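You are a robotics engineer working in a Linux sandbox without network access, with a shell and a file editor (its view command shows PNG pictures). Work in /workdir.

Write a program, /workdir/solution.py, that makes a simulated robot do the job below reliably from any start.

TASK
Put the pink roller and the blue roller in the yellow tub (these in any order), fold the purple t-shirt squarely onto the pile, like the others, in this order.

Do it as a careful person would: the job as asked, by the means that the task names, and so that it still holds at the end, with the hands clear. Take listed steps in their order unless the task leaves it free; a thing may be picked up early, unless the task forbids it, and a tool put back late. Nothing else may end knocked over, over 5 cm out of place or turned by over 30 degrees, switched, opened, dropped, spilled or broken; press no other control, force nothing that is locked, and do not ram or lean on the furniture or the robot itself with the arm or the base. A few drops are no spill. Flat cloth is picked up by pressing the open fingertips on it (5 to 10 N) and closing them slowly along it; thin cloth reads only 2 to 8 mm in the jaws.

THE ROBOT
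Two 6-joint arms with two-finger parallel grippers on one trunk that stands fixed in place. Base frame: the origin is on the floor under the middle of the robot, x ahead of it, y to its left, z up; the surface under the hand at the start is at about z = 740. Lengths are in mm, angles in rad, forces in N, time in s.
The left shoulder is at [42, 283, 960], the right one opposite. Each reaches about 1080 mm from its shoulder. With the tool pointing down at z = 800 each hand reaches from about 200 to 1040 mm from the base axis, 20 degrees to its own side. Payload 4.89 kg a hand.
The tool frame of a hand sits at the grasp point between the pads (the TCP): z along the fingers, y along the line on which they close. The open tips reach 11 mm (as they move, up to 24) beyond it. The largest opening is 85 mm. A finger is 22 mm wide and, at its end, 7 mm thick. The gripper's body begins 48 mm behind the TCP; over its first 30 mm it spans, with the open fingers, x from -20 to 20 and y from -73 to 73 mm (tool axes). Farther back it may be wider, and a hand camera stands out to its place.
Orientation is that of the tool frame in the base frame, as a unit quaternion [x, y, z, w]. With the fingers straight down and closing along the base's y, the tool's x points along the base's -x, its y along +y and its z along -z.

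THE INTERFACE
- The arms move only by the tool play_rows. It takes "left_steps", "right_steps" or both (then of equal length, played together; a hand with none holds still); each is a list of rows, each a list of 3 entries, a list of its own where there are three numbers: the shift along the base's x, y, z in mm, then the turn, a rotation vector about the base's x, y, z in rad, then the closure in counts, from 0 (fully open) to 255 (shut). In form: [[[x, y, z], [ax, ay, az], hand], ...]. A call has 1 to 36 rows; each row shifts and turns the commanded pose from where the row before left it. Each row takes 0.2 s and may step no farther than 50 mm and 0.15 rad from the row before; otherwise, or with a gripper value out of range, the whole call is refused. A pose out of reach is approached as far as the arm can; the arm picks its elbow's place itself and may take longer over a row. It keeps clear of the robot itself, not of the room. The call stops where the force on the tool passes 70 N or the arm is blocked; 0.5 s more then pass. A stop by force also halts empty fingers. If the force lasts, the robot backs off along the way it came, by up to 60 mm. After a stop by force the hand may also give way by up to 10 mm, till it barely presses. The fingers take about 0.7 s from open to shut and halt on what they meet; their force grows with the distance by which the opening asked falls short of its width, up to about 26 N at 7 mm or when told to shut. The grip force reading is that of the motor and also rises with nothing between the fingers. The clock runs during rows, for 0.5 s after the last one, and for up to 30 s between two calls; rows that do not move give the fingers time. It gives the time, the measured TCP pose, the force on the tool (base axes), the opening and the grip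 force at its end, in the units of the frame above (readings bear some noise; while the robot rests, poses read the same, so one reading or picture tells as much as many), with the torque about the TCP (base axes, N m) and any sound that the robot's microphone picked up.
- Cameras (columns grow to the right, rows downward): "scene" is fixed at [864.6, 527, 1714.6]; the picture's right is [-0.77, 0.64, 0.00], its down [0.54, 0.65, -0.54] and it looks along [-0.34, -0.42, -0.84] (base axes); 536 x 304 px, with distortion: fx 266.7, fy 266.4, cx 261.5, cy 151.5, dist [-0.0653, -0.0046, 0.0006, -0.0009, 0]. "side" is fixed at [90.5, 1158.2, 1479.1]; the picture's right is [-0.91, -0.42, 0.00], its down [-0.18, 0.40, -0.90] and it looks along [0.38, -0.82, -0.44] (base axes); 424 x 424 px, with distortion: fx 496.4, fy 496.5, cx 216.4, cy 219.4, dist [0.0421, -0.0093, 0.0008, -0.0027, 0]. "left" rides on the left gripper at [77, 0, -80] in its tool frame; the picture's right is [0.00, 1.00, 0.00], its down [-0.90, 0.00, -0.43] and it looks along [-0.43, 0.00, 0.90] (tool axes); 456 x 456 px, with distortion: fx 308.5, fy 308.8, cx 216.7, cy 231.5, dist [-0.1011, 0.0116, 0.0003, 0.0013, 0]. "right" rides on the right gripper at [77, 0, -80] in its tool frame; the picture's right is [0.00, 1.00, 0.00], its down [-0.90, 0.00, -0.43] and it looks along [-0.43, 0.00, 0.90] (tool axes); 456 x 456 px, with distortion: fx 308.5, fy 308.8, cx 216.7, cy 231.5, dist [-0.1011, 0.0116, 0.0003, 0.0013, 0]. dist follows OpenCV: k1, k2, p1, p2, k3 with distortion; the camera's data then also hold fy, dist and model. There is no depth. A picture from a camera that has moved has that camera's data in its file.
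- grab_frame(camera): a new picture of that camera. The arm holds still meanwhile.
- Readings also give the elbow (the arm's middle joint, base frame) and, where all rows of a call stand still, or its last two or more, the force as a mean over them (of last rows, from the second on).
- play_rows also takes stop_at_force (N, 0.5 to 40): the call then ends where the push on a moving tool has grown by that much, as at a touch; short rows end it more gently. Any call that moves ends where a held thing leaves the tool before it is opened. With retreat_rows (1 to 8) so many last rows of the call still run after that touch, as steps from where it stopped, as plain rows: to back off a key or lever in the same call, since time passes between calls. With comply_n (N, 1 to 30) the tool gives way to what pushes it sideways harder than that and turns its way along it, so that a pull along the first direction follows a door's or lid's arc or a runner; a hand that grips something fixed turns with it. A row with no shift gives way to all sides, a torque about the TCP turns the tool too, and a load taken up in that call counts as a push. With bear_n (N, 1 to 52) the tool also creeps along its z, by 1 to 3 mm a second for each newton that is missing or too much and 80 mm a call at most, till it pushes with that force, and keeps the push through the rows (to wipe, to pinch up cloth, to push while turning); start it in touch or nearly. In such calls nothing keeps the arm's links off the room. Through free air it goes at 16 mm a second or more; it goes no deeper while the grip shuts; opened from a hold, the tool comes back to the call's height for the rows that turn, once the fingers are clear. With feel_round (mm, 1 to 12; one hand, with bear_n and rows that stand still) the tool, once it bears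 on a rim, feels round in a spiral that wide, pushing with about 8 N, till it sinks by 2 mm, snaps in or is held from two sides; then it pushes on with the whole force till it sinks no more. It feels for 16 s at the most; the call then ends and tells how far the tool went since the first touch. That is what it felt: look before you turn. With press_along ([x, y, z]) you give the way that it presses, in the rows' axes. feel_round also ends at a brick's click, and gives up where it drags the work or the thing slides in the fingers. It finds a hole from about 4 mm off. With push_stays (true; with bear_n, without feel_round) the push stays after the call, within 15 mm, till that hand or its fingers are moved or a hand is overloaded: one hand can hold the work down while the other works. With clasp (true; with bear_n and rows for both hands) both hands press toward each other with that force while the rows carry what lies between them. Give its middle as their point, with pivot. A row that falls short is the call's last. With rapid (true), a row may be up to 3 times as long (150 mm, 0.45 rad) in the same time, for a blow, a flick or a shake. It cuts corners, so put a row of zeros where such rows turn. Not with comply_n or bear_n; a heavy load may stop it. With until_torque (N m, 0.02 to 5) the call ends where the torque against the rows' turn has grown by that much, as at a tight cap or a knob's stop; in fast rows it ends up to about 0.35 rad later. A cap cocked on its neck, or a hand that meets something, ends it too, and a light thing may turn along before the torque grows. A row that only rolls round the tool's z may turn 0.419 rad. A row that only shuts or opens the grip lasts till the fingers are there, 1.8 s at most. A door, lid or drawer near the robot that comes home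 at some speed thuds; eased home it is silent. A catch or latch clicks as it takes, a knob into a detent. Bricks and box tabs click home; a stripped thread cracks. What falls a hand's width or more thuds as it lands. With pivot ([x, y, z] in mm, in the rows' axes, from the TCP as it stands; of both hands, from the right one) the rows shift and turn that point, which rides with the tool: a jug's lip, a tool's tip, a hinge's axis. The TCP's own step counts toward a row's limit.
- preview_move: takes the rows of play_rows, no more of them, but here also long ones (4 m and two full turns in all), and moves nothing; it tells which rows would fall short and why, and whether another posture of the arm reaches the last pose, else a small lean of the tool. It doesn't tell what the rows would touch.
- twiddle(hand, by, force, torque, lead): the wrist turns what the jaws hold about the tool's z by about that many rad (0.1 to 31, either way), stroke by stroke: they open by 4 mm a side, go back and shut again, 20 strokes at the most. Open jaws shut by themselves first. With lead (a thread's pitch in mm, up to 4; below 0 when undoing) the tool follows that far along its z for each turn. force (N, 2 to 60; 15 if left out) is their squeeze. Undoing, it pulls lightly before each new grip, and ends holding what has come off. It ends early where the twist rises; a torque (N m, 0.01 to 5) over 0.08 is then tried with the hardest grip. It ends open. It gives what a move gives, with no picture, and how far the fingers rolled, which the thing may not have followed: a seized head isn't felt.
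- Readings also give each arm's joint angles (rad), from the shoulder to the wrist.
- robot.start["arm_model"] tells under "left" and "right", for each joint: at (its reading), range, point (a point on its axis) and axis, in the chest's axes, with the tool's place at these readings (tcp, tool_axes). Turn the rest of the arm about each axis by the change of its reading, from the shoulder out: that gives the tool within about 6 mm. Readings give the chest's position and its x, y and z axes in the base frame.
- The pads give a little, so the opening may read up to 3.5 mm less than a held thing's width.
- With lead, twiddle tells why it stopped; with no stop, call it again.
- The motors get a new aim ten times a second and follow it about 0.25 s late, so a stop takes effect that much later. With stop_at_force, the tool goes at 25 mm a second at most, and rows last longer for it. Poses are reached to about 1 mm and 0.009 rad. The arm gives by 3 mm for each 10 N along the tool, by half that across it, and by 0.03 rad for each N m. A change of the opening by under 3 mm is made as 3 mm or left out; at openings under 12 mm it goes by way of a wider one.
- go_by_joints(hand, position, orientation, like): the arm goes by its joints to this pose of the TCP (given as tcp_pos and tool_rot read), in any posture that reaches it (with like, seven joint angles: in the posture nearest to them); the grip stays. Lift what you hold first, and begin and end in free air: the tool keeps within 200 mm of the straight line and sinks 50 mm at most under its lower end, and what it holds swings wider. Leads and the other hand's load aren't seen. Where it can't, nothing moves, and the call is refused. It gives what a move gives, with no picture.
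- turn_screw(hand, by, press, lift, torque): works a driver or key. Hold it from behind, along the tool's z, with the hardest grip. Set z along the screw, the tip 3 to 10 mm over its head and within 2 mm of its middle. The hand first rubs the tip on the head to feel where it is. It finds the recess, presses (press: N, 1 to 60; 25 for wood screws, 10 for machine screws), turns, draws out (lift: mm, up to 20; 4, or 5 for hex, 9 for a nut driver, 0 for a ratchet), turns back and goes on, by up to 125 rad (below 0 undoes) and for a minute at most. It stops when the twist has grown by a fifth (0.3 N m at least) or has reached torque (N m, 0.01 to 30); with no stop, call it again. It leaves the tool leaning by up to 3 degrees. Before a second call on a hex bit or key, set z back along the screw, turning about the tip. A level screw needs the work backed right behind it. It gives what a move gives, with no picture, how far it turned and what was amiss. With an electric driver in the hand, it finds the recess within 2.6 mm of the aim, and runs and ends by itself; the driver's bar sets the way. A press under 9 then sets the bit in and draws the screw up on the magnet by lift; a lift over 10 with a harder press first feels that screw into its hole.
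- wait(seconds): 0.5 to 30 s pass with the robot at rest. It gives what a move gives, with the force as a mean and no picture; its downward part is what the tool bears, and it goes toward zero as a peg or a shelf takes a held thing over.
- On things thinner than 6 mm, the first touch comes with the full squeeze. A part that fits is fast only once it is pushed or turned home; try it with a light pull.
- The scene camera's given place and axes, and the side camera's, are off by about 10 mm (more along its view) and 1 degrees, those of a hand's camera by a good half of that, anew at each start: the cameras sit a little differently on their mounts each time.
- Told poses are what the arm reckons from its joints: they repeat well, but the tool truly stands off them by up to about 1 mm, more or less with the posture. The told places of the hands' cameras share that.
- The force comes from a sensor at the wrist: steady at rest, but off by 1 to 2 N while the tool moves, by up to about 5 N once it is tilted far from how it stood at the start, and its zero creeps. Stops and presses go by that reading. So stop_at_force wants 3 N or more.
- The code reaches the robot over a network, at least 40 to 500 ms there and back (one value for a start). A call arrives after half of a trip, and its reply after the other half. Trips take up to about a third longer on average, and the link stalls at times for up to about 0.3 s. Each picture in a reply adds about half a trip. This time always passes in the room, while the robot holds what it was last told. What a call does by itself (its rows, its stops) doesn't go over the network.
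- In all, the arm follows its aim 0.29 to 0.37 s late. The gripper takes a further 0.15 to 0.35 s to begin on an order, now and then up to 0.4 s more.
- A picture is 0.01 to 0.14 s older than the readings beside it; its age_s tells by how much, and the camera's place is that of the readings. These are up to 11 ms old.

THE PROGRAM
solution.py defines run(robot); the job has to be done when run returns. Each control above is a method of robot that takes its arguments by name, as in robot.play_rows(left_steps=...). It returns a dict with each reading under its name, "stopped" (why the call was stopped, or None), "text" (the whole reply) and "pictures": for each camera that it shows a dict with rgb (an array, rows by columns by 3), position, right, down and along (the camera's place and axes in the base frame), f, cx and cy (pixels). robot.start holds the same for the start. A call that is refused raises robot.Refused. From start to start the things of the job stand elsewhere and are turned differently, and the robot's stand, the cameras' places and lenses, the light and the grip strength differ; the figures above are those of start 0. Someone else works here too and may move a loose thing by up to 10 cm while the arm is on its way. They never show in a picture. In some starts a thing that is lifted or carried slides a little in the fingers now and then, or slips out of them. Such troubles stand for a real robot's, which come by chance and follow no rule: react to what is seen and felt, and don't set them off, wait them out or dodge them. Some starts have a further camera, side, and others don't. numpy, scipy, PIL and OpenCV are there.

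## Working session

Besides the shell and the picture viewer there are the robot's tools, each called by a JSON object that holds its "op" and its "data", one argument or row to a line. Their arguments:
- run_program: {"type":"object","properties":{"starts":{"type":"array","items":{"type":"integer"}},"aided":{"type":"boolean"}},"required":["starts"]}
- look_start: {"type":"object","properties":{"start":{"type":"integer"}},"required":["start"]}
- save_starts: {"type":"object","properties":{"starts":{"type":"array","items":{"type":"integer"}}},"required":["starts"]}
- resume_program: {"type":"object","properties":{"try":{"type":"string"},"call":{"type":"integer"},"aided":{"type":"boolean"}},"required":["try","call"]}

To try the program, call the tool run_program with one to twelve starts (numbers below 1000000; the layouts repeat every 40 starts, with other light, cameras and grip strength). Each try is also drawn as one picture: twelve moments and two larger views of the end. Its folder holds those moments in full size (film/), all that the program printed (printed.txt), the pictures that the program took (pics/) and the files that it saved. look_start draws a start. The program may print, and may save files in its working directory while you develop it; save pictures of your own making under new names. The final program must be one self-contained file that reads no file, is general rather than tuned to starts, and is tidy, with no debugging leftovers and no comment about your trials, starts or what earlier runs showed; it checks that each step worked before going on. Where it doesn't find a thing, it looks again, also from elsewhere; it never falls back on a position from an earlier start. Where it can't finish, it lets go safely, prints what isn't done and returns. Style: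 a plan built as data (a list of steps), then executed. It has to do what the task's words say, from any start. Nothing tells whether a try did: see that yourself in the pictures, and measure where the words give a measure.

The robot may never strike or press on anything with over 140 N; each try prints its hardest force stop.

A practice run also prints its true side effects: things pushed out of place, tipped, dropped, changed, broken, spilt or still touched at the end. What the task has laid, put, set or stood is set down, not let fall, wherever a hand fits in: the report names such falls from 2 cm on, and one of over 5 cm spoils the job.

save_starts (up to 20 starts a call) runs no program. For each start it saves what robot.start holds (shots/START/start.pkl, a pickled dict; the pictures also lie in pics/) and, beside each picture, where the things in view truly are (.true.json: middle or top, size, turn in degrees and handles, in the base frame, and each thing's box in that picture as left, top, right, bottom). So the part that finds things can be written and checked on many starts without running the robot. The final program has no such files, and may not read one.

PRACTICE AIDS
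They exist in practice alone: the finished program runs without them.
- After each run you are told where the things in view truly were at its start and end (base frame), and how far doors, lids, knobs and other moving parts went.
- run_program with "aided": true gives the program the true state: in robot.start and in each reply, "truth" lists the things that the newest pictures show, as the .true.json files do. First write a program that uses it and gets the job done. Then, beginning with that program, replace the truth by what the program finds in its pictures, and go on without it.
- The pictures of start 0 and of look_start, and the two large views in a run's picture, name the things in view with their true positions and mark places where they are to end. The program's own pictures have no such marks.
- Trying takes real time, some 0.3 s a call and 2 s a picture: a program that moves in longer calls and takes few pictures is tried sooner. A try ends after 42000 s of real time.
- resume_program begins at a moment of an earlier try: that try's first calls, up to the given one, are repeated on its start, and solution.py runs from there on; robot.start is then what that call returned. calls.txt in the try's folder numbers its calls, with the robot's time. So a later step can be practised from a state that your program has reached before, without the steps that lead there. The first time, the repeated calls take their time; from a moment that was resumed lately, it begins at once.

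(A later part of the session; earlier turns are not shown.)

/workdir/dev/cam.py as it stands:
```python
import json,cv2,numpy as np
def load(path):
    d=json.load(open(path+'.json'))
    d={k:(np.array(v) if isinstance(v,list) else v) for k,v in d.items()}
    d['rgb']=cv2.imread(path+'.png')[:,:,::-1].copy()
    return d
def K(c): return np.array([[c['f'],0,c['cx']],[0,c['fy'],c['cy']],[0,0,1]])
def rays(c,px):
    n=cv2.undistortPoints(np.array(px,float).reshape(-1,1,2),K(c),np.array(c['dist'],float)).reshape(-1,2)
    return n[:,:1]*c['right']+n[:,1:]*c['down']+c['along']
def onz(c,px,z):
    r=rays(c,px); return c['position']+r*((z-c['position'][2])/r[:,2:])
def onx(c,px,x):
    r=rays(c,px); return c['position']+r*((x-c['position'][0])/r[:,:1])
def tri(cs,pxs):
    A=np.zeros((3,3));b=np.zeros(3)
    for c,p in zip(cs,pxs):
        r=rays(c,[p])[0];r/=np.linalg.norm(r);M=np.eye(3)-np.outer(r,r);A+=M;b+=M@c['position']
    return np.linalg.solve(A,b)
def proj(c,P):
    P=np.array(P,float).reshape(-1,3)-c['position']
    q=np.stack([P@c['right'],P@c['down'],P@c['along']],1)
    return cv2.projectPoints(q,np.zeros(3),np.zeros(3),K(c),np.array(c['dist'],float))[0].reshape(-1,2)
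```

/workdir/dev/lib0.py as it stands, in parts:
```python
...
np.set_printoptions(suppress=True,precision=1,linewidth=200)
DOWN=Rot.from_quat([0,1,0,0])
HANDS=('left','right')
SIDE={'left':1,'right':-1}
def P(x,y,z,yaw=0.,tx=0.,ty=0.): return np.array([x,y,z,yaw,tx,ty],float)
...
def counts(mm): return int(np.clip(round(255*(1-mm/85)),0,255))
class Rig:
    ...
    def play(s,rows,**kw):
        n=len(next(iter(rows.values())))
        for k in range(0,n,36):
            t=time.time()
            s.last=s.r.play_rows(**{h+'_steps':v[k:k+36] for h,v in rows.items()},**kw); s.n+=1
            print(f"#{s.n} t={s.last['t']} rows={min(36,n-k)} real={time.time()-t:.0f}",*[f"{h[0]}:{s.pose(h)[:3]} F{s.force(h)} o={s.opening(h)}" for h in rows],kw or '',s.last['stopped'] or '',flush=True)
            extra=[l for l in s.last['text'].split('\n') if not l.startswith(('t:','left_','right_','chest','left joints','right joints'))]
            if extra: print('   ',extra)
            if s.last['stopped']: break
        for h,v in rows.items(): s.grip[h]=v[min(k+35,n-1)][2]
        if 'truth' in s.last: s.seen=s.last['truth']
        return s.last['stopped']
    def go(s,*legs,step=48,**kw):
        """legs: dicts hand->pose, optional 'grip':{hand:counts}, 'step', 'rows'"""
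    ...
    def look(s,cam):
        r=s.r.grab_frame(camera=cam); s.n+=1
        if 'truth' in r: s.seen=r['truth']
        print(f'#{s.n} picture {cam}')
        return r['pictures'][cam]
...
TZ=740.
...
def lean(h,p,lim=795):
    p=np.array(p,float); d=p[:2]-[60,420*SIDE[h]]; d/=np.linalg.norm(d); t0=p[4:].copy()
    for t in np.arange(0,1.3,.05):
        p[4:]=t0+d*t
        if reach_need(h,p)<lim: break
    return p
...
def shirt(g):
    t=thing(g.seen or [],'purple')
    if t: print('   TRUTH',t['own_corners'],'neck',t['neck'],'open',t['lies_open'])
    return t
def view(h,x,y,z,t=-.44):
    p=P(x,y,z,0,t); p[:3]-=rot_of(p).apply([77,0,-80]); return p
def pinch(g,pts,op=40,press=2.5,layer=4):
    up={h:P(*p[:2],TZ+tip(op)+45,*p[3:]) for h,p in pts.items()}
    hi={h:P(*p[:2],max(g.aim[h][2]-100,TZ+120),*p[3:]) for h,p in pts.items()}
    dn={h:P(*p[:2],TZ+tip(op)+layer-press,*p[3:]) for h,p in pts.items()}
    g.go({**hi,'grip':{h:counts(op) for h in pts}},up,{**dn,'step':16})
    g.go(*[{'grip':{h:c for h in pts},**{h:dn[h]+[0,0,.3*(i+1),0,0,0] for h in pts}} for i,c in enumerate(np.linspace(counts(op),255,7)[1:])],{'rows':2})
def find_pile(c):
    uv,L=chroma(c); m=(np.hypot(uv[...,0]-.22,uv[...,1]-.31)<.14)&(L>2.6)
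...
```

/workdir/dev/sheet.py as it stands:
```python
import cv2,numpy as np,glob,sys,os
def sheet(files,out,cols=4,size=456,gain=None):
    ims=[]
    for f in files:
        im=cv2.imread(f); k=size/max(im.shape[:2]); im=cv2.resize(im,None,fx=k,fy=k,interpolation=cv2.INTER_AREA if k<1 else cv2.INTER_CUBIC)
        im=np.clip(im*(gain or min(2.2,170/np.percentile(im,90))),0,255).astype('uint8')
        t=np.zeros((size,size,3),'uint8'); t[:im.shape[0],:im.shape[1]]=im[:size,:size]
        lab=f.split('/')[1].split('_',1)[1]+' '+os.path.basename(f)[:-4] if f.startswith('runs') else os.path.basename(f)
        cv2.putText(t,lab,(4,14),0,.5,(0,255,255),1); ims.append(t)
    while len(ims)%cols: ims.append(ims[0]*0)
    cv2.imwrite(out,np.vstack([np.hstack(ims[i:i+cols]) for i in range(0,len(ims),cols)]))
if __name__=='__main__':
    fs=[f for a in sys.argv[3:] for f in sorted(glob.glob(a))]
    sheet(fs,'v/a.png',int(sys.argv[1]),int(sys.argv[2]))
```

View /workdir/v/a.png

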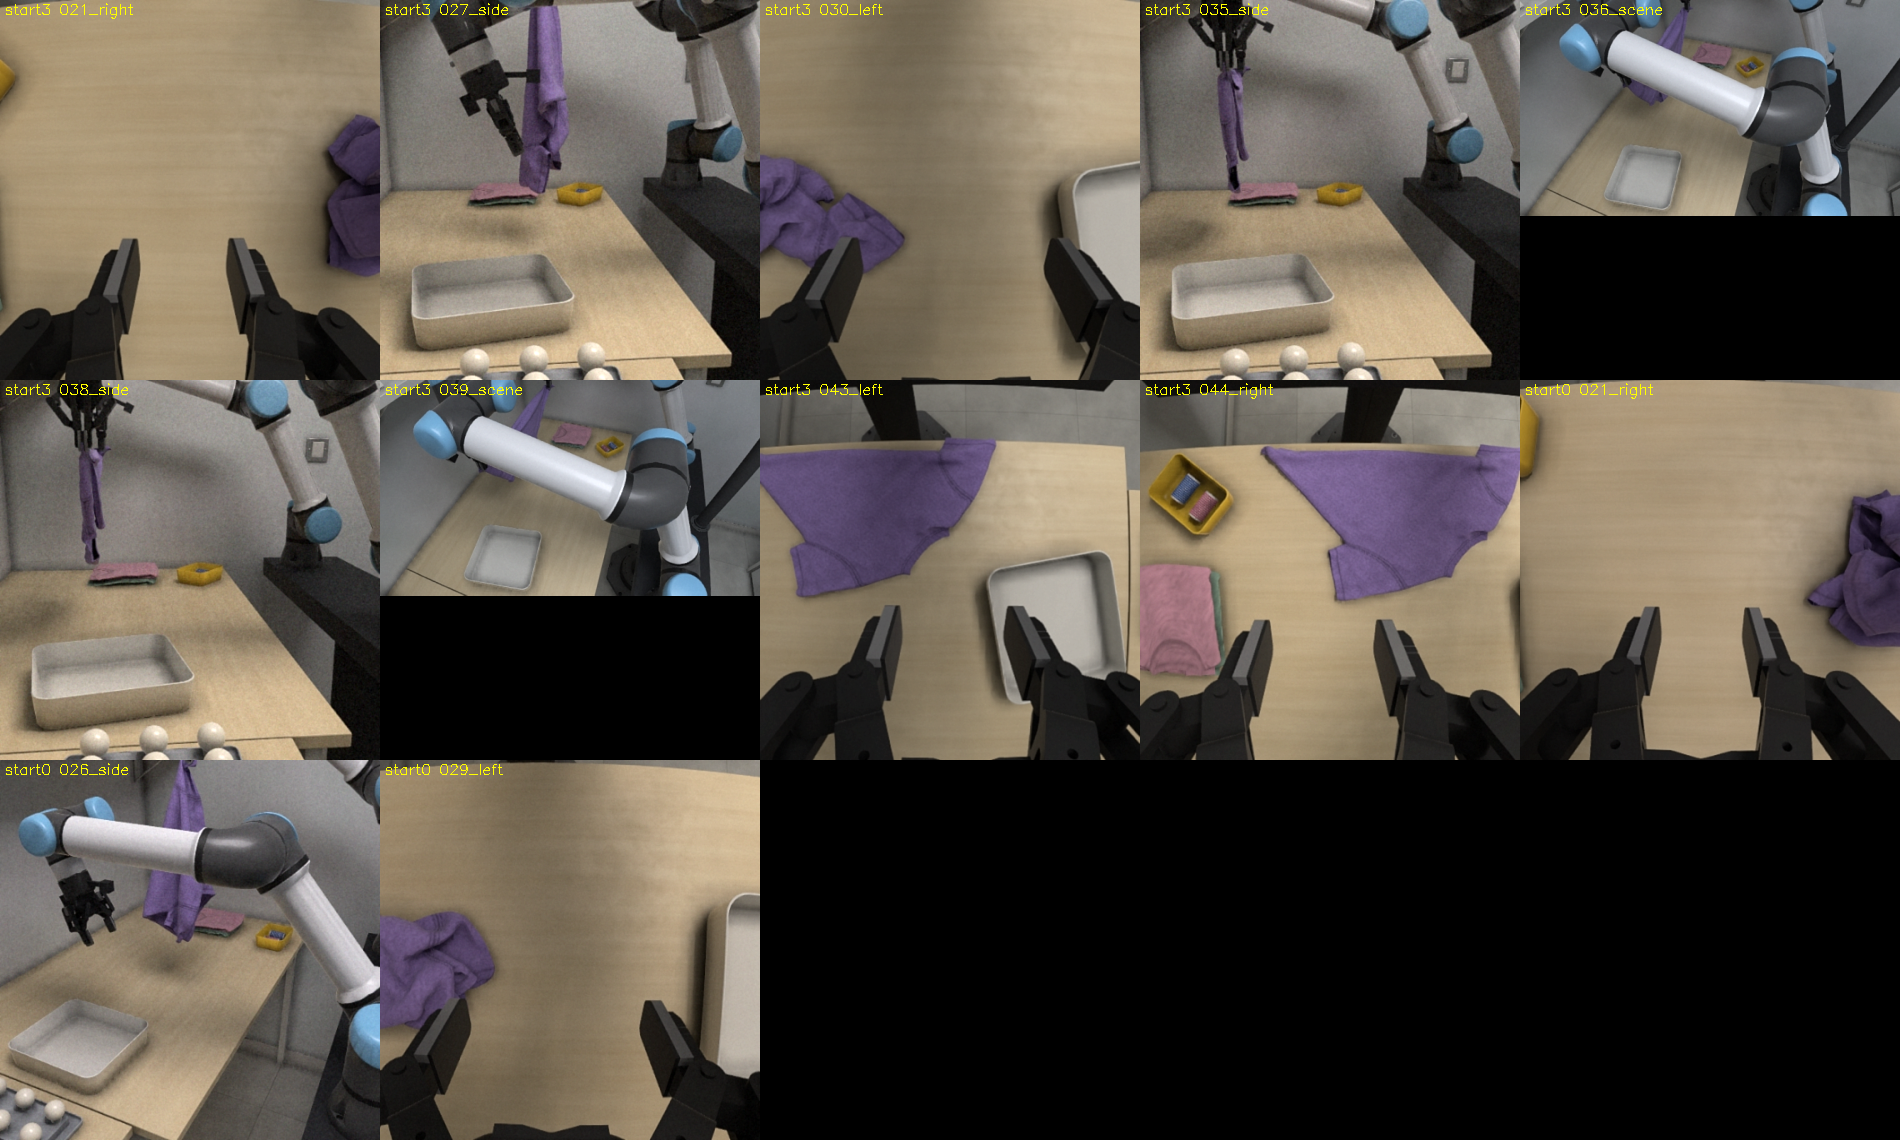

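```bash
cd /workdir; cat >> dev/cam.py <<'E'
def ortho(c,x0,x1,y0,y1,z=744,res=1.):
    X,Y=np.meshgrid(np.arange(x0,x1,res),np.arange(y0,y1,res),indexing='ij')
    p=proj(c,np.stack([X,Y,X*0+z],-1)).reshape(*X.shape,2).astype('f4')
    return cv2.remap(c['rgb'],p[...,0],p[...,1],cv2.INTER_CUBIC)
E
python3 - <<'E'
import sys;sys.path.insert(0,'dev')
from cam import *
c=load('runs/007_start3/pics/044_right');a=ortho(c,280,700,-330,350,res=.5)
cv2.imwrite('v/a.png',np.clip(a[:,:,::-1]*1.8,0,255).astype('uint8'))
E
```

```text
(no output)
```

View /workdir/v/a.png

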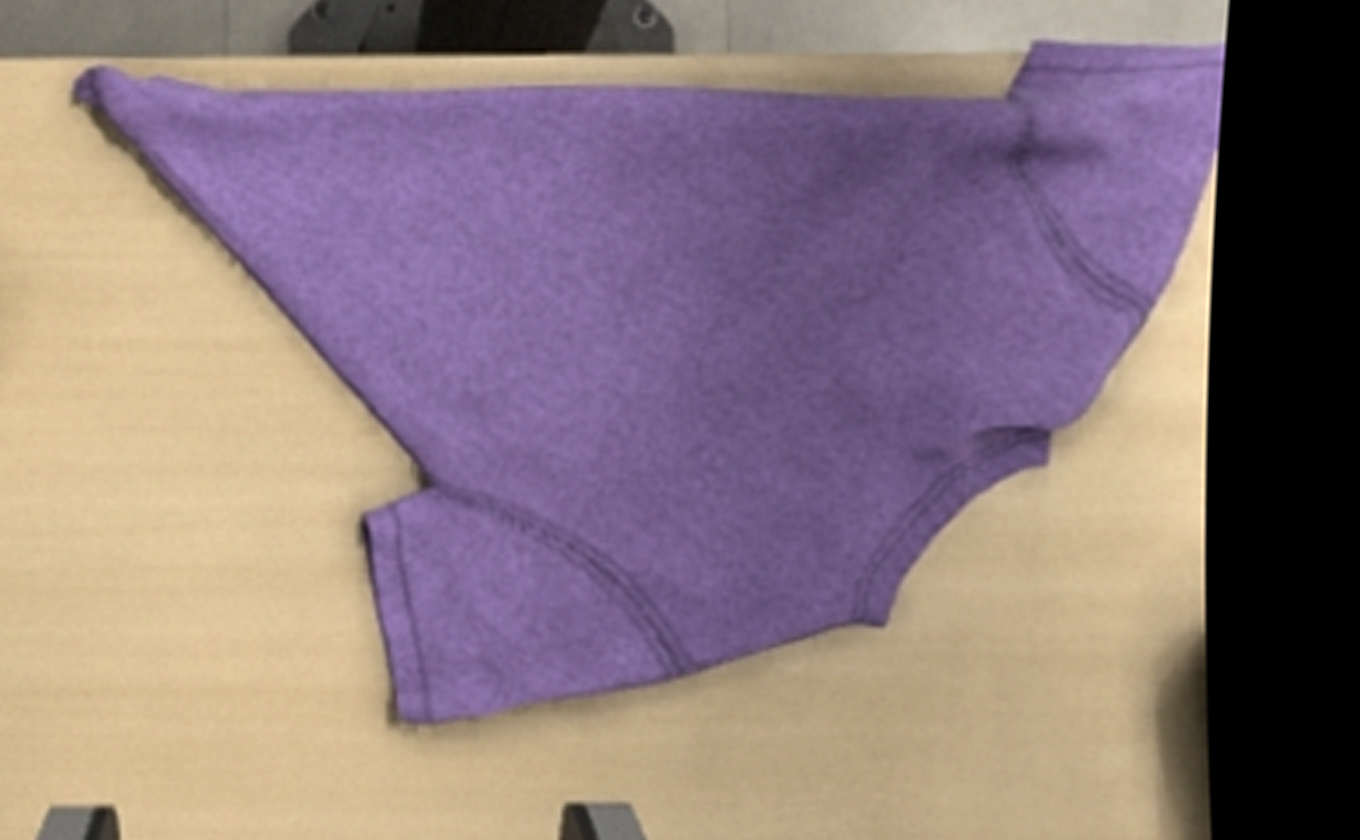

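```bash
cd /workdir; python3 - <<'E'
s=open('dev/lib0.py').read()
s=s.replace("DOWN=Rot","""def print(*a,**k):
    with open('log.txt','a') as f: f.write(' '.join(str(x) for x in a)+'\\n')
DOWN=Rot""",1)
s=s.replace("""    g.go(*[{'grip':{h:c for h in pts},**{h:dn[h]+[0,0,.3*(i+1),0,0,0] for h in pts}} for i,c in enumerate(np.linspace(counts(op),255,7)[1:])],{'rows':2})
""","""    g.go({'grip':{h:255 for h in pts},**{h:dn[h]+[0,0,1.5,0,0,0] for h in pts},'rows':3})
""")
s=s.replace("s.last['stopped'] or '',flush","(s.last['stopped'] or '')[:70],flush")
s=s.replace("'right joints'))]","'right joints','stopped'))]")
open('dev/lib0.py','w').write(s)
E
cat > dev/e3.py <<'E'
def run(robot):
    g=Rig(robot)
    xe,yc=300,-41
    # both sleeve tips; close across the shoulder line
    pinch(g,{'left':P(334,270,0,-2.2),'right':P(614,-102,0,0.85)})
    g.go({h:g.aim[h]+[0,0,60,0,0,0] for h in HANDS},{'left':lean('left',P(600,yc+220,1260,-1.57)),'right':lean('right',P(600,yc-220,1260,1.57))})
    g.look('side');shirt(g)
    g.go({h:g.aim[h]+[0,SIDE[h]*40,0,0,0,0] for h in HANDS},stop_at_force=3)
    g.look('side');g.look('scene');shirt(g)
    Y={h:g.aim[h][1] for h in HANDS}
    g.go({h:lean(h,P(800,Y[h],1190,g.aim[h][3])) for h in HANDS})
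    g.look('side');shirt(g)
    g.go({h:P(xe+50,Y[h],775,g.aim[h][3]) for h in HANDS},step=35)
    g.go({'grip':{h:counts(40) for h in HANDS}},{h:g.aim[h]+[0,0,100,0,0,0] for h in HANDS},{h:view(h,xe+260,yc+SIDE[h]*130,1260,-.4) for h in HANDS}|{'grip':{h:0 for h in HANDS}})
    g.look('left'); g.look('right'); shirt(g)
    print('real',time.time()-g.t0)
E
cat dev/lib0.py dev/e3.py > solution.py
```

```text
(no output)
```

{"op": "resume_program", "data": {
  "try": "007_start3",
  "call": 33,
  "aided": true
}}

```text
start 3: the program ran to its end; ended at 111 s after 13 calls; force stops 0; side effects: none; picture: runs/008_start3/film.png
truly, at the start (base frame, mm): pink roller middle [458.0, -119.0, 756.0], turned -16.0 degrees; roller tub top [417.0, -435.0, 744.0], turned -129.0 degrees; blue roller middle [539.0, -253.0, 756.0], turned 13.0 degrees; purple pyjama t-shirt middle [688.0, 423.0, 770.0], its own corners (two of the hem, then the upper outer ends) [[790.0, 379.0, 746.0], [641.0, 326.0, 746.0], [676.0, 362.0, 759.0], [757.0, 467.0, 745.0]], the middle of its top edge [609.0, 428.0, 745.0], 22% lying open; white laundry basket middle [691.0, 404.0, 770.0], turned 10.0 degrees; folded pink t-shirt middle [678.0, -481.0, 771.0], turned -89.0 degrees; folded green t-shirt middle [686.0, -476.0, 750.0], turned -91.0 degrees; yellow tub middle [417.0, -435.0, 765.0], turned -129.0 degrees; white globe bulb middle [618.0, 664.0, 777.0], turned 90.0 degrees; white globe bulb middle [698.0, 664.0, 777.0], turned 90.0 degrees; white globe bulb middle [538.0, 664.0, 777.0], turned 90.0 degrees
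truly, at the end (base frame, mm): pink roller middle [439.0, -413.0, 760.0], turned 51.0 degrees; roller tub top [417.0, -435.0, 744.0], turned -129.0 degrees; blue roller middle [400.0, -454.0, 761.0], turned 51.0 degrees; purple pyjama t-shirt middle [462.0, -55.0, 745.0], its own corners (two of the hem, then the upper outer ends) [[702.0, -237.0, 744.0], [686.0, 101.0, 742.0], [345.0, 197.0, 753.0], [375.0, -273.0, 754.0]], the middle of its top edge [418.0, -50.0, 750.0], 75% lying open
```

```bash
cd /workdir; d=$(ls -d runs/* | tail -1); ls $d; cut -c1-250 $d/log.txt;  python3 dev/sheet.py 3 456 "$d/pics/0[0-9]*.png"; ls $d/pics
```

```text
calls.txt
film
film.png
log.txt
pics
printed.txt
solution.py
#1 t=87.1 rows=26 real=8 l:[334.3 271.  764.6] F[-0.8  0.5  9.1] o=40.7 r:[ 613.3 -102.2  765. ] F[0.2 0.3 3.6] o=40.7  
#2 t=93.2 rows=3 real=62 l:[333.9 270.5 766.8] F[ 1.3 -0.7  1.7] o=4.1 r:[ 613.3 -102.3  766.6] F[-4.6 -0.2 19. ] o=3.7  
#3 t=97.3 rows=13 real=37 l:[ 600.   179.2 1258.9] F[-0.2 -0.1 -0.2] o=4.1 r:[ 600.1 -261.6 1259.1] F[-1.   0.6 -0.5] o=3.3  
#4 picture side
   TRUTH [[575.0, -239.0, 867.0], [588.0, 98.0, 872.0], [593.0, 184.0, 1224.0], [609.0, -253.0, 1226.0]] neck [637.0, -32.0, 1142.0] open 0.15
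#5 t=99.3 rows=1 real=15 l:[ 600.   202.7 1259.2] F[-0.7 -2.2 -0.3] o=4.1 r:[ 599.7 -284.4 1258.7] F[-0.5  1.9 -0.4] o=3.3 {'stop_at_force': 3} stopped in row 1 (right hand): the force on the tool changed by as muc
#6 picture side
#7 picture scene
   TRUTH [[586.0, -230.0, 873.0], [587.0, 101.0, 880.0], [593.0, 208.0, 1224.0], [611.0, -274.0, 1229.0]] neck [650.0, -33.0, 1189.0] open 0.17
#8 t=101.3 rows=5 real=14 l:[ 801.1  203.3 1189.8] F[ 0.3 -2.1 -0.4] o=4.1 r:[ 800.7 -284.  1189.7] F[-0.3  2.1 -0.6] o=3.3  
#9 picture side
   TRUTH [[829.0, -229.0, 805.0], [824.0, 99.0, 811.0], [797.0, 206.0, 1154.0], [814.0, -274.0, 1160.0]] neck [855.0, -33.0, 1121.0] open 0.16
#10 t=105.6 rows=18 real=35 l:[350.1 202.8 775. ] F[ 0.5 -2.1  1.1] o=4.1 r:[ 350.3 -284.4  775.3] F[-0.7  1.8  0.1] o=3.3  
#11 t=110.4 rows=16 real=27 l:[ 600.    89.5 1154.8] F[-0.4 -0.1  0.3] o=85.1 r:[ 599.6 -171.4 1155.1] F[-0.5  0.   0. ] o=85.1  
#12 picture left
#13 picture right
   TRUTH [[702.0, -237.0, 744.0], [686.0, 101.0, 742.0], [345.0, 197.0, 753.0], [375.0, -273.0, 754.0]] neck [418.0, -50.0, 750.0] open 0.75
real 204.0743956565857
046_right.json
046_right.png
052_side.json
052_side.png
055_side.json
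055_side.png
056_scene.json
056_scene.png
058_side.json
058_side.png
062_left.json
062_left.png
063_right.json
063_right.png
```

View /workdir/v/a.png

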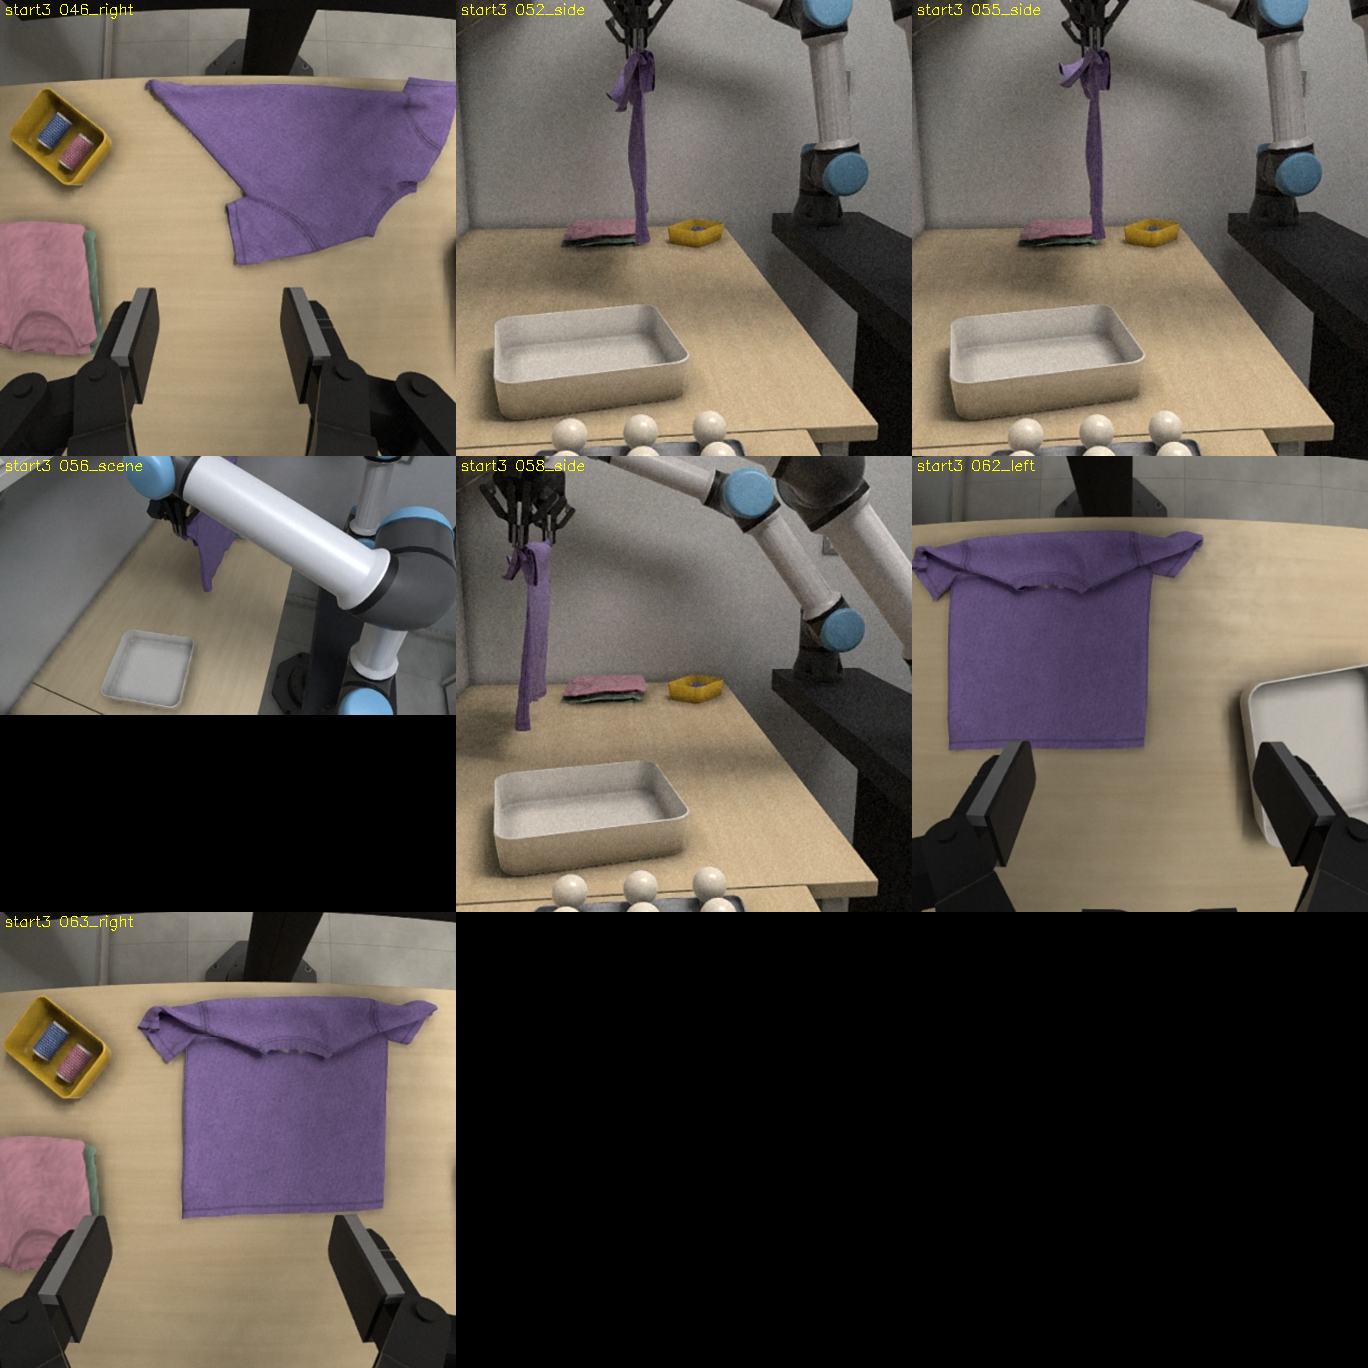

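```bash
cd /workdir; python3 - <<'E'
s=open('dev/lib0.py').read()
s=s.replace("**{h:dn[h]+[0,0,1.5,0,0,0] for h in pts},'rows':3})","**{h:dn[h]+[0,0,1.0,0,0,0] for h in pts}})")
s+='''
def both(f): return {h:f(h) for h in HANDS}
def lay(g,xe,yc,sep,hang=470):
    yaw=both(lambda h:-SIDE[h]*np.pi/2)
    g.go(both(lambda h:g.aim[h]+[0,0,60,0,0,0]),both(lambda h:lean(h,P(xe+380,yc+SIDE[h]*(sep/2-12),TZ+hang+50,yaw[h]))))
    g.go(both(lambda h:g.aim[h]+[0,SIDE[h]*25,0,0,0,0]),stop_at_force=3)
    g.look('side');shirt(g)
    Y=both(lambda h:g.aim[h][1])
    g.go(both(lambda h:lean(h,P(xe+520,Y[h],TZ+hang,yaw[h]))),both(lambda h:P(xe+70,Y[h],775,yaw[h]))|{'step':40})
    g.go({'grip':both(lambda h:counts(40))},both(lambda h:g.aim[h]+[-20,0,60,0,0,0]),both(lambda h:view(h,xe+280,yc+SIDE[h]*130,1260,-.4))|{'grip':both(lambda h:0)})
    g.look('left'); g.look('right'); return shirt(g)
'''
open('dev/lib0.py','w').write(s)
E
cat > dev/e3.py <<'E'
def run(robot):
    g=Rig(robot)
    xe,yc=300,-41
    pinch(g,{'left':P(432,238,0,-1.1),'right':P(607,15,0,1.9)})
    t=lay(g,xe,yc+30,283)
    a,b=sorted(np.array(t['own_corners'][:2],float),key=lambda p:-p[1]); u=(a-b)[:2]; L=np.linalg.norm(u); u/=L; n=np.array([-u[1],u[0]]); an=np.arctan2(u[1],u[0])-np.pi/2
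    pinch(g,{'left':P(*(a[:2]-15*u+8*n),0,an-np.pi/2),'right':P(*(b[:2]+15*u+8*n),0,an+np.pi/2)})
    lay(g,xe,yc,L-30)
    print('real',time.time()-g.t0)
E
cat dev/lib0.py dev/e3.py > solution.py
```

```text
(no output)
```

{"op": "resume_program", "data": {
  "try": "007_start3",
  "call": 33,
  "aided": true
}}

```text
start 3: the program ran to its end; ended at 124 s after 18 calls; force stops 0; side effects: none; picture: runs/009_start3/film.png
truly, at the start (base frame, mm): pink roller middle [458.0, -119.0, 756.0], turned -16.0 degrees; roller tub top [417.0, -435.0, 744.0], turned -129.0 degrees; blue roller middle [539.0, -253.0, 756.0], turned 13.0 degrees; purple pyjama t-shirt middle [688.0, 423.0, 770.0], its own corners (two of the hem, then the upper outer ends) [[790.0, 379.0, 746.0], [641.0, 326.0, 746.0], [676.0, 362.0, 759.0], [757.0, 467.0, 745.0]], the middle of its top edge [609.0, 428.0, 745.0], 22% lying open; white laundry basket middle [691.0, 404.0, 770.0], turned 10.0 degrees; folded pink t-shirt middle [678.0, -481.0, 771.0], turned -89.0 degrees; folded green t-shirt middle [686.0, -476.0, 750.0], turned -91.0 degrees; yellow tub middle [417.0, -435.0, 765.0], turned -129.0 degrees; white globe bulb middle [618.0, 664.0, 777.0], turned 90.0 degrees; white globe bulb middle [698.0, 664.0, 777.0], turned 90.0 degrees; white globe bulb middle [538.0, 664.0, 777.0], turned 90.0 degrees
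truly, at the end (base frame, mm): pink roller middle [439.0, -413.0, 760.0], turned 51.0 degrees; roller tub top [417.0, -435.0, 744.0], turned -129.0 degrees; blue roller middle [400.0, -454.0, 761.0], turned 51.0 degrees; purple pyjama t-shirt middle [595.0, -24.0, 745.0], its own corners (two of the hem, then the upper outer ends) [[344.0, -207.0, 757.0], [354.0, 121.0, 755.0], [750.0, 169.0, 754.0], [731.0, -193.0, 759.0]], the middle of its top edge [791.0, -17.0, 742.0], 88% lying open
```

```bash
cd /workdir; d=$(ls -d runs/* | tail -1); cut -c1-200 $d/log.txt;  python3 dev/sheet.py 3 456 $(ls $d/pics/*.png | tail -n +2)
```

```text
#1 t=86.6 rows=24 real=6 l:[432.1 237.8 764.2] F[-1.3 -0.2  5.2] o=41.1 r:[606.5  15.5 764.5] F[-0.4 -0.1  5.8] o=40.7  
#2 t=88.0 rows=1 real=12 l:[431.6 237.6 766.1] F[-0.9 -0.4  5.8] o=2.2 r:[606.   15.5 766.5] F[-1.4 -0.1  5.3] o=2.2  
#3 t=92.3 rows=13 real=29 l:[ 679.9  118.  1259.6] F[ 0.1 -0.2 -0.8] o=2.2 r:[ 680.1 -139.4 1259.3] F[-0.7  0.7 -0.3] o=2.2  
#4 t=94.0 rows=1 real=9 l:[ 679.9  142.5 1259. ] F[ 0.3 -1.5 -0.1] o=2.2 r:[ 679.7 -164.4 1259.8] F[ 0.3  2.2 -0.6] o=2.2 {'stop_at_force': 3} 
#5 picture side
   TRUTH [[623.0, -180.0, 808.0], [656.0, 98.0, 811.0], [720.0, 211.0, 1159.0], [635.0, -210.0, 1133.0]] neck [704.0, -18.0, 1254.0] open 0.12
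#6 t=98.8 rows=20 real=31 l:[370.3 142.5 774.4] F[ 0.1 -1.5  0.2] o=2.2 r:[ 369.8 -164.5  774.9] F[-0.5  1.6  1.6] o=2.2  
#7 t=103.3 rows=16 real=15 l:[ 620.7  117.9 1154.9] F[-0.4 -0.4  0.3] o=84.7 r:[ 620.9 -140.3 1155.1] F[-0.4  0.  -0.1] o=85.1  
#8 picture left
#9 picture right
   TRUTH [[784.0, -215.0, 744.0], [785.0, 116.0, 742.0], [421.0, 205.0, 741.0], [438.0, -188.0, 741.0]] neck [323.0, -16.0, 752.0] open 0.9
#10 t=108.6 rows=22 real=6 l:[778.2  99.6 764.6] F[-0.4 -0.3  4.1] o=40.3 r:[ 776.8 -198.7  764.9] F[-0.7 -0.3  5.1] o=40.0  
#11 t=110.0 rows=1 real=12 l:[778.4  99.3 766.3] F[-1.1 -0.4  5.8] o=3.0 r:[ 776.5 -198.6  766.5] F[-0.9  0.6  6.4] o=2.2  
#12 t=113.2 rows=12 real=24 l:[ 680.8   96.2 1257.7] F[ 0.1 -0.3 -0.2] o=3.0 r:[ 680.1 -178.7 1258.8] F[-0.1  0.  -0.7] o=2.2  
#13 t=114.8 rows=1 real=11 l:[ 680.6  120.7 1258.4] F[ 0.2 -1.6 -0.3] o=3.0 r:[ 680.9 -203.1 1258.6] F[-0.6  1.1 -0.3] o=2.2 {'stop_at_force': 3} 
#14 picture side
   TRUTH [[681.0, -220.0, 1242.0], [682.0, 136.0, 1233.0], [681.0, 155.0, 843.0], [685.0, -193.0, 867.0]] neck [685.0, -19.0, 776.0] open 0.11
#15 t=119.6 rows=20 real=34 l:[371.2 121.2 773.4] F[ 0.9 -1.   1.7] o=3.0 r:[ 370.7 -203.1  774. ] F[0.6 1.3 0.9] o=2.2  
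#16 t=124.2 rows=16 real=14 l:[ 621.5   87.1 1154. ] F[-0.6  0.   0.4] o=85.1 r:[ 621.6 -170.2 1154.6] F[-0.7 -0.1  0.1] o=85.1  
#17 picture left
#18 picture right
   TRUTH [[344.0, -207.0, 757.0], [354.0, 121.0, 755.0], [750.0, 169.0, 754.0], [731.0, -193.0, 759.0]] neck [791.0, -17.0, 742.0] open 0.88
real 207.364807844162
```

View /workdir/v/a.png

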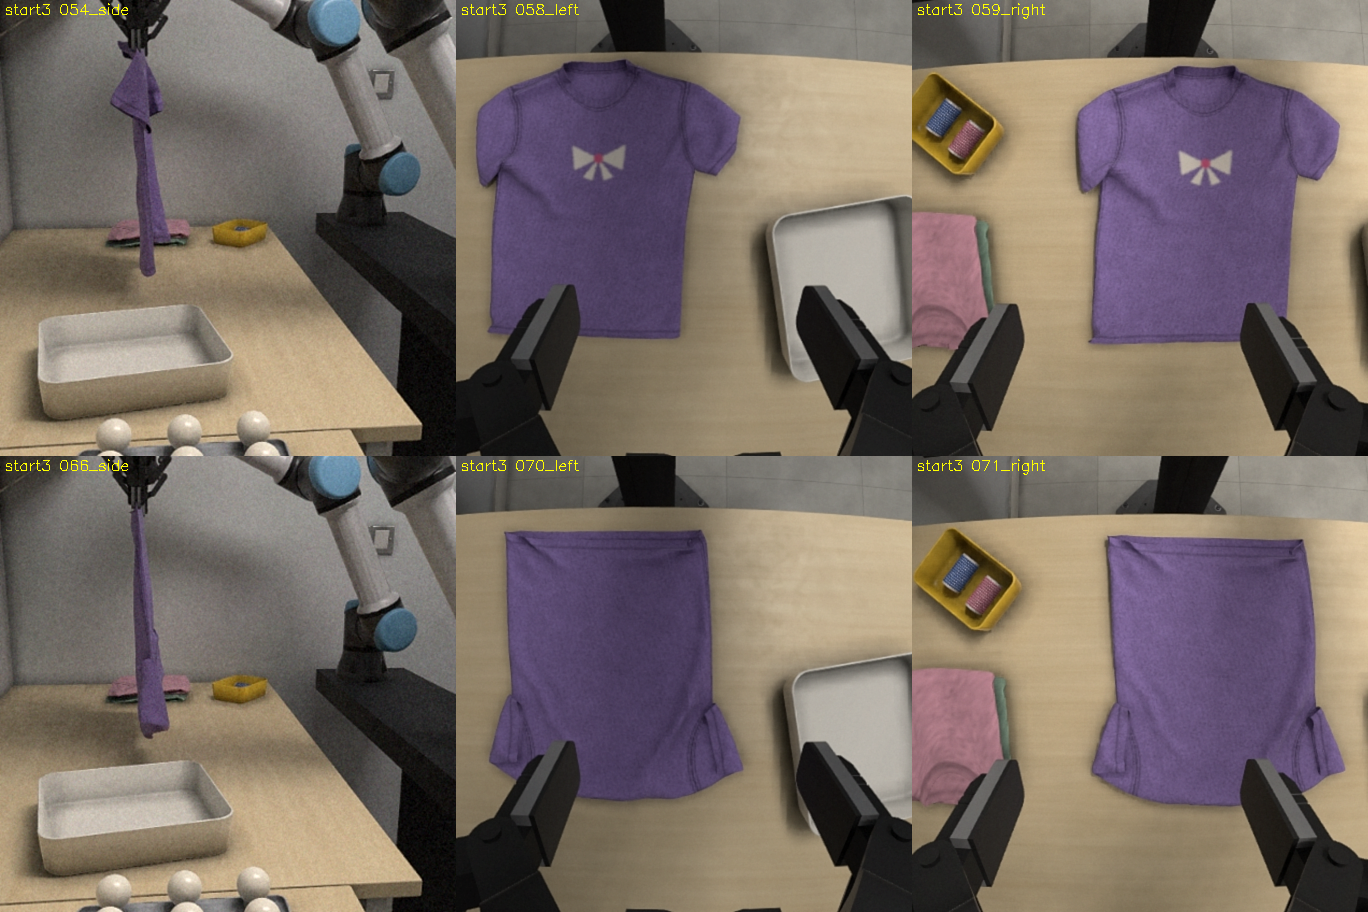

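```bash
cd /workdir; python3 - <<'E'
import sys;sys.path.insert(0,'dev')
from cam import *
c=load('runs/009_start3/pics/059_right');a=ortho(c,290,830,-300,300,res=.6)
c=load('runs/009_start3/pics/058_left');b=ortho(c,290,830,-300,300,res=.6)
cv2.imwrite('v/a.png',np.clip(np.hstack([a,b])[:,:,::-1]*1.5,0,255).astype('uint8'))
import collections
# stands from the side camera and the pile
out=[]
for s in range(40):
    T=[t for h in('scene','right','left','side') for t in json.load(open(f'shots/{s}/pics/000_{h}.true.json'))['things']]
    p=[t['centre'] for t in T if 'pink t' in t['name']]; b=[t['centre'] for t in T if 'basket' in t['name']]; u=[t['centre'] for t in T if 'yellow tub' in t['name']];sh=[t['centre'] for t in T if 'purple' in t['name']]
    bu=[t['centre'] for t in T if 'bulb' in t['name']]
    if not p:
        c=load(f'shots/{s}/pics/000_scene'); L=np.log(cv2.GaussianBlur(c['rgb'].astype('f4'),(0,0),1)+2); uv=np.dstack([L[...,0]-L[...,1],L[...,2]-L[...,1]])
        px=np.argwhere(uv[...,0]>-9)[:,::-1]; Q=onz(c,px,778); uv=uv.reshape(-1,2)
        w=np.median(uv[(abs(Q[:,0]-sh[0][0])<100)&(abs(Q[:,1]-sh[0][1]+400)<100)],0)
        m=(np.hypot(*(uv-w-[.21,.31]).T)<.1)&(abs(Q[:,0]-sh[0][0])<200)&(abs(Q[:,1]-sh[0][1]+920)<200)
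        q=np.median(Q[m],0); p=[[round((q[0]-28)/50)*50+28,round((q[1]+31)/50)*50-31]]
    print(s,'xe',p[0][0]-378,'yc',p[0][1]+440,'shirt rel',sh[0][0]-p[0][0],sh[0][1]-p[0][1],'tub rel',u[0][0]-p[0][0],u[0][1]-p[0][1])
E
```

```text
0 xe 400 yc -41 shirt rel -32.0 944.0 tub rel -284.0 56.0
1 xe 450 yc -91 shirt rel -24.0 914.0 tub rel -280.0 95.0
2 xe 400.0 yc -41.0 shirt rel -11.0 914.0 tub rel -242.0 65.0
3 xe 300.0 yc -41.0 shirt rel 10.0 904.0 tub rel -261.0 46.0
4 xe 200.0 yc -141.0 shirt rel 16.0 917.0 tub rel -209.0 66.0
5 xe 450 yc 59 shirt rel 21.0 815.0 tub rel -216.0 -17.0
6 xe 400.0 yc -41.0 shirt rel -19.0 910.0 tub rel -243.0 79.0
numpy/_core/fromnumeric.py:3860: RuntimeWarning: Mean of empty slice.
  return _methods._mean(a, axis=axis, dtype=dtype,
numpy/_core/_methods.py:136: RuntimeWarning: invalid value encountered in divide
  ret = um.true_divide(
Traceback (most recent call last):
  File "<stdin>", line 18, in <module>
ValueError: cannot convert float NaN to integer
```

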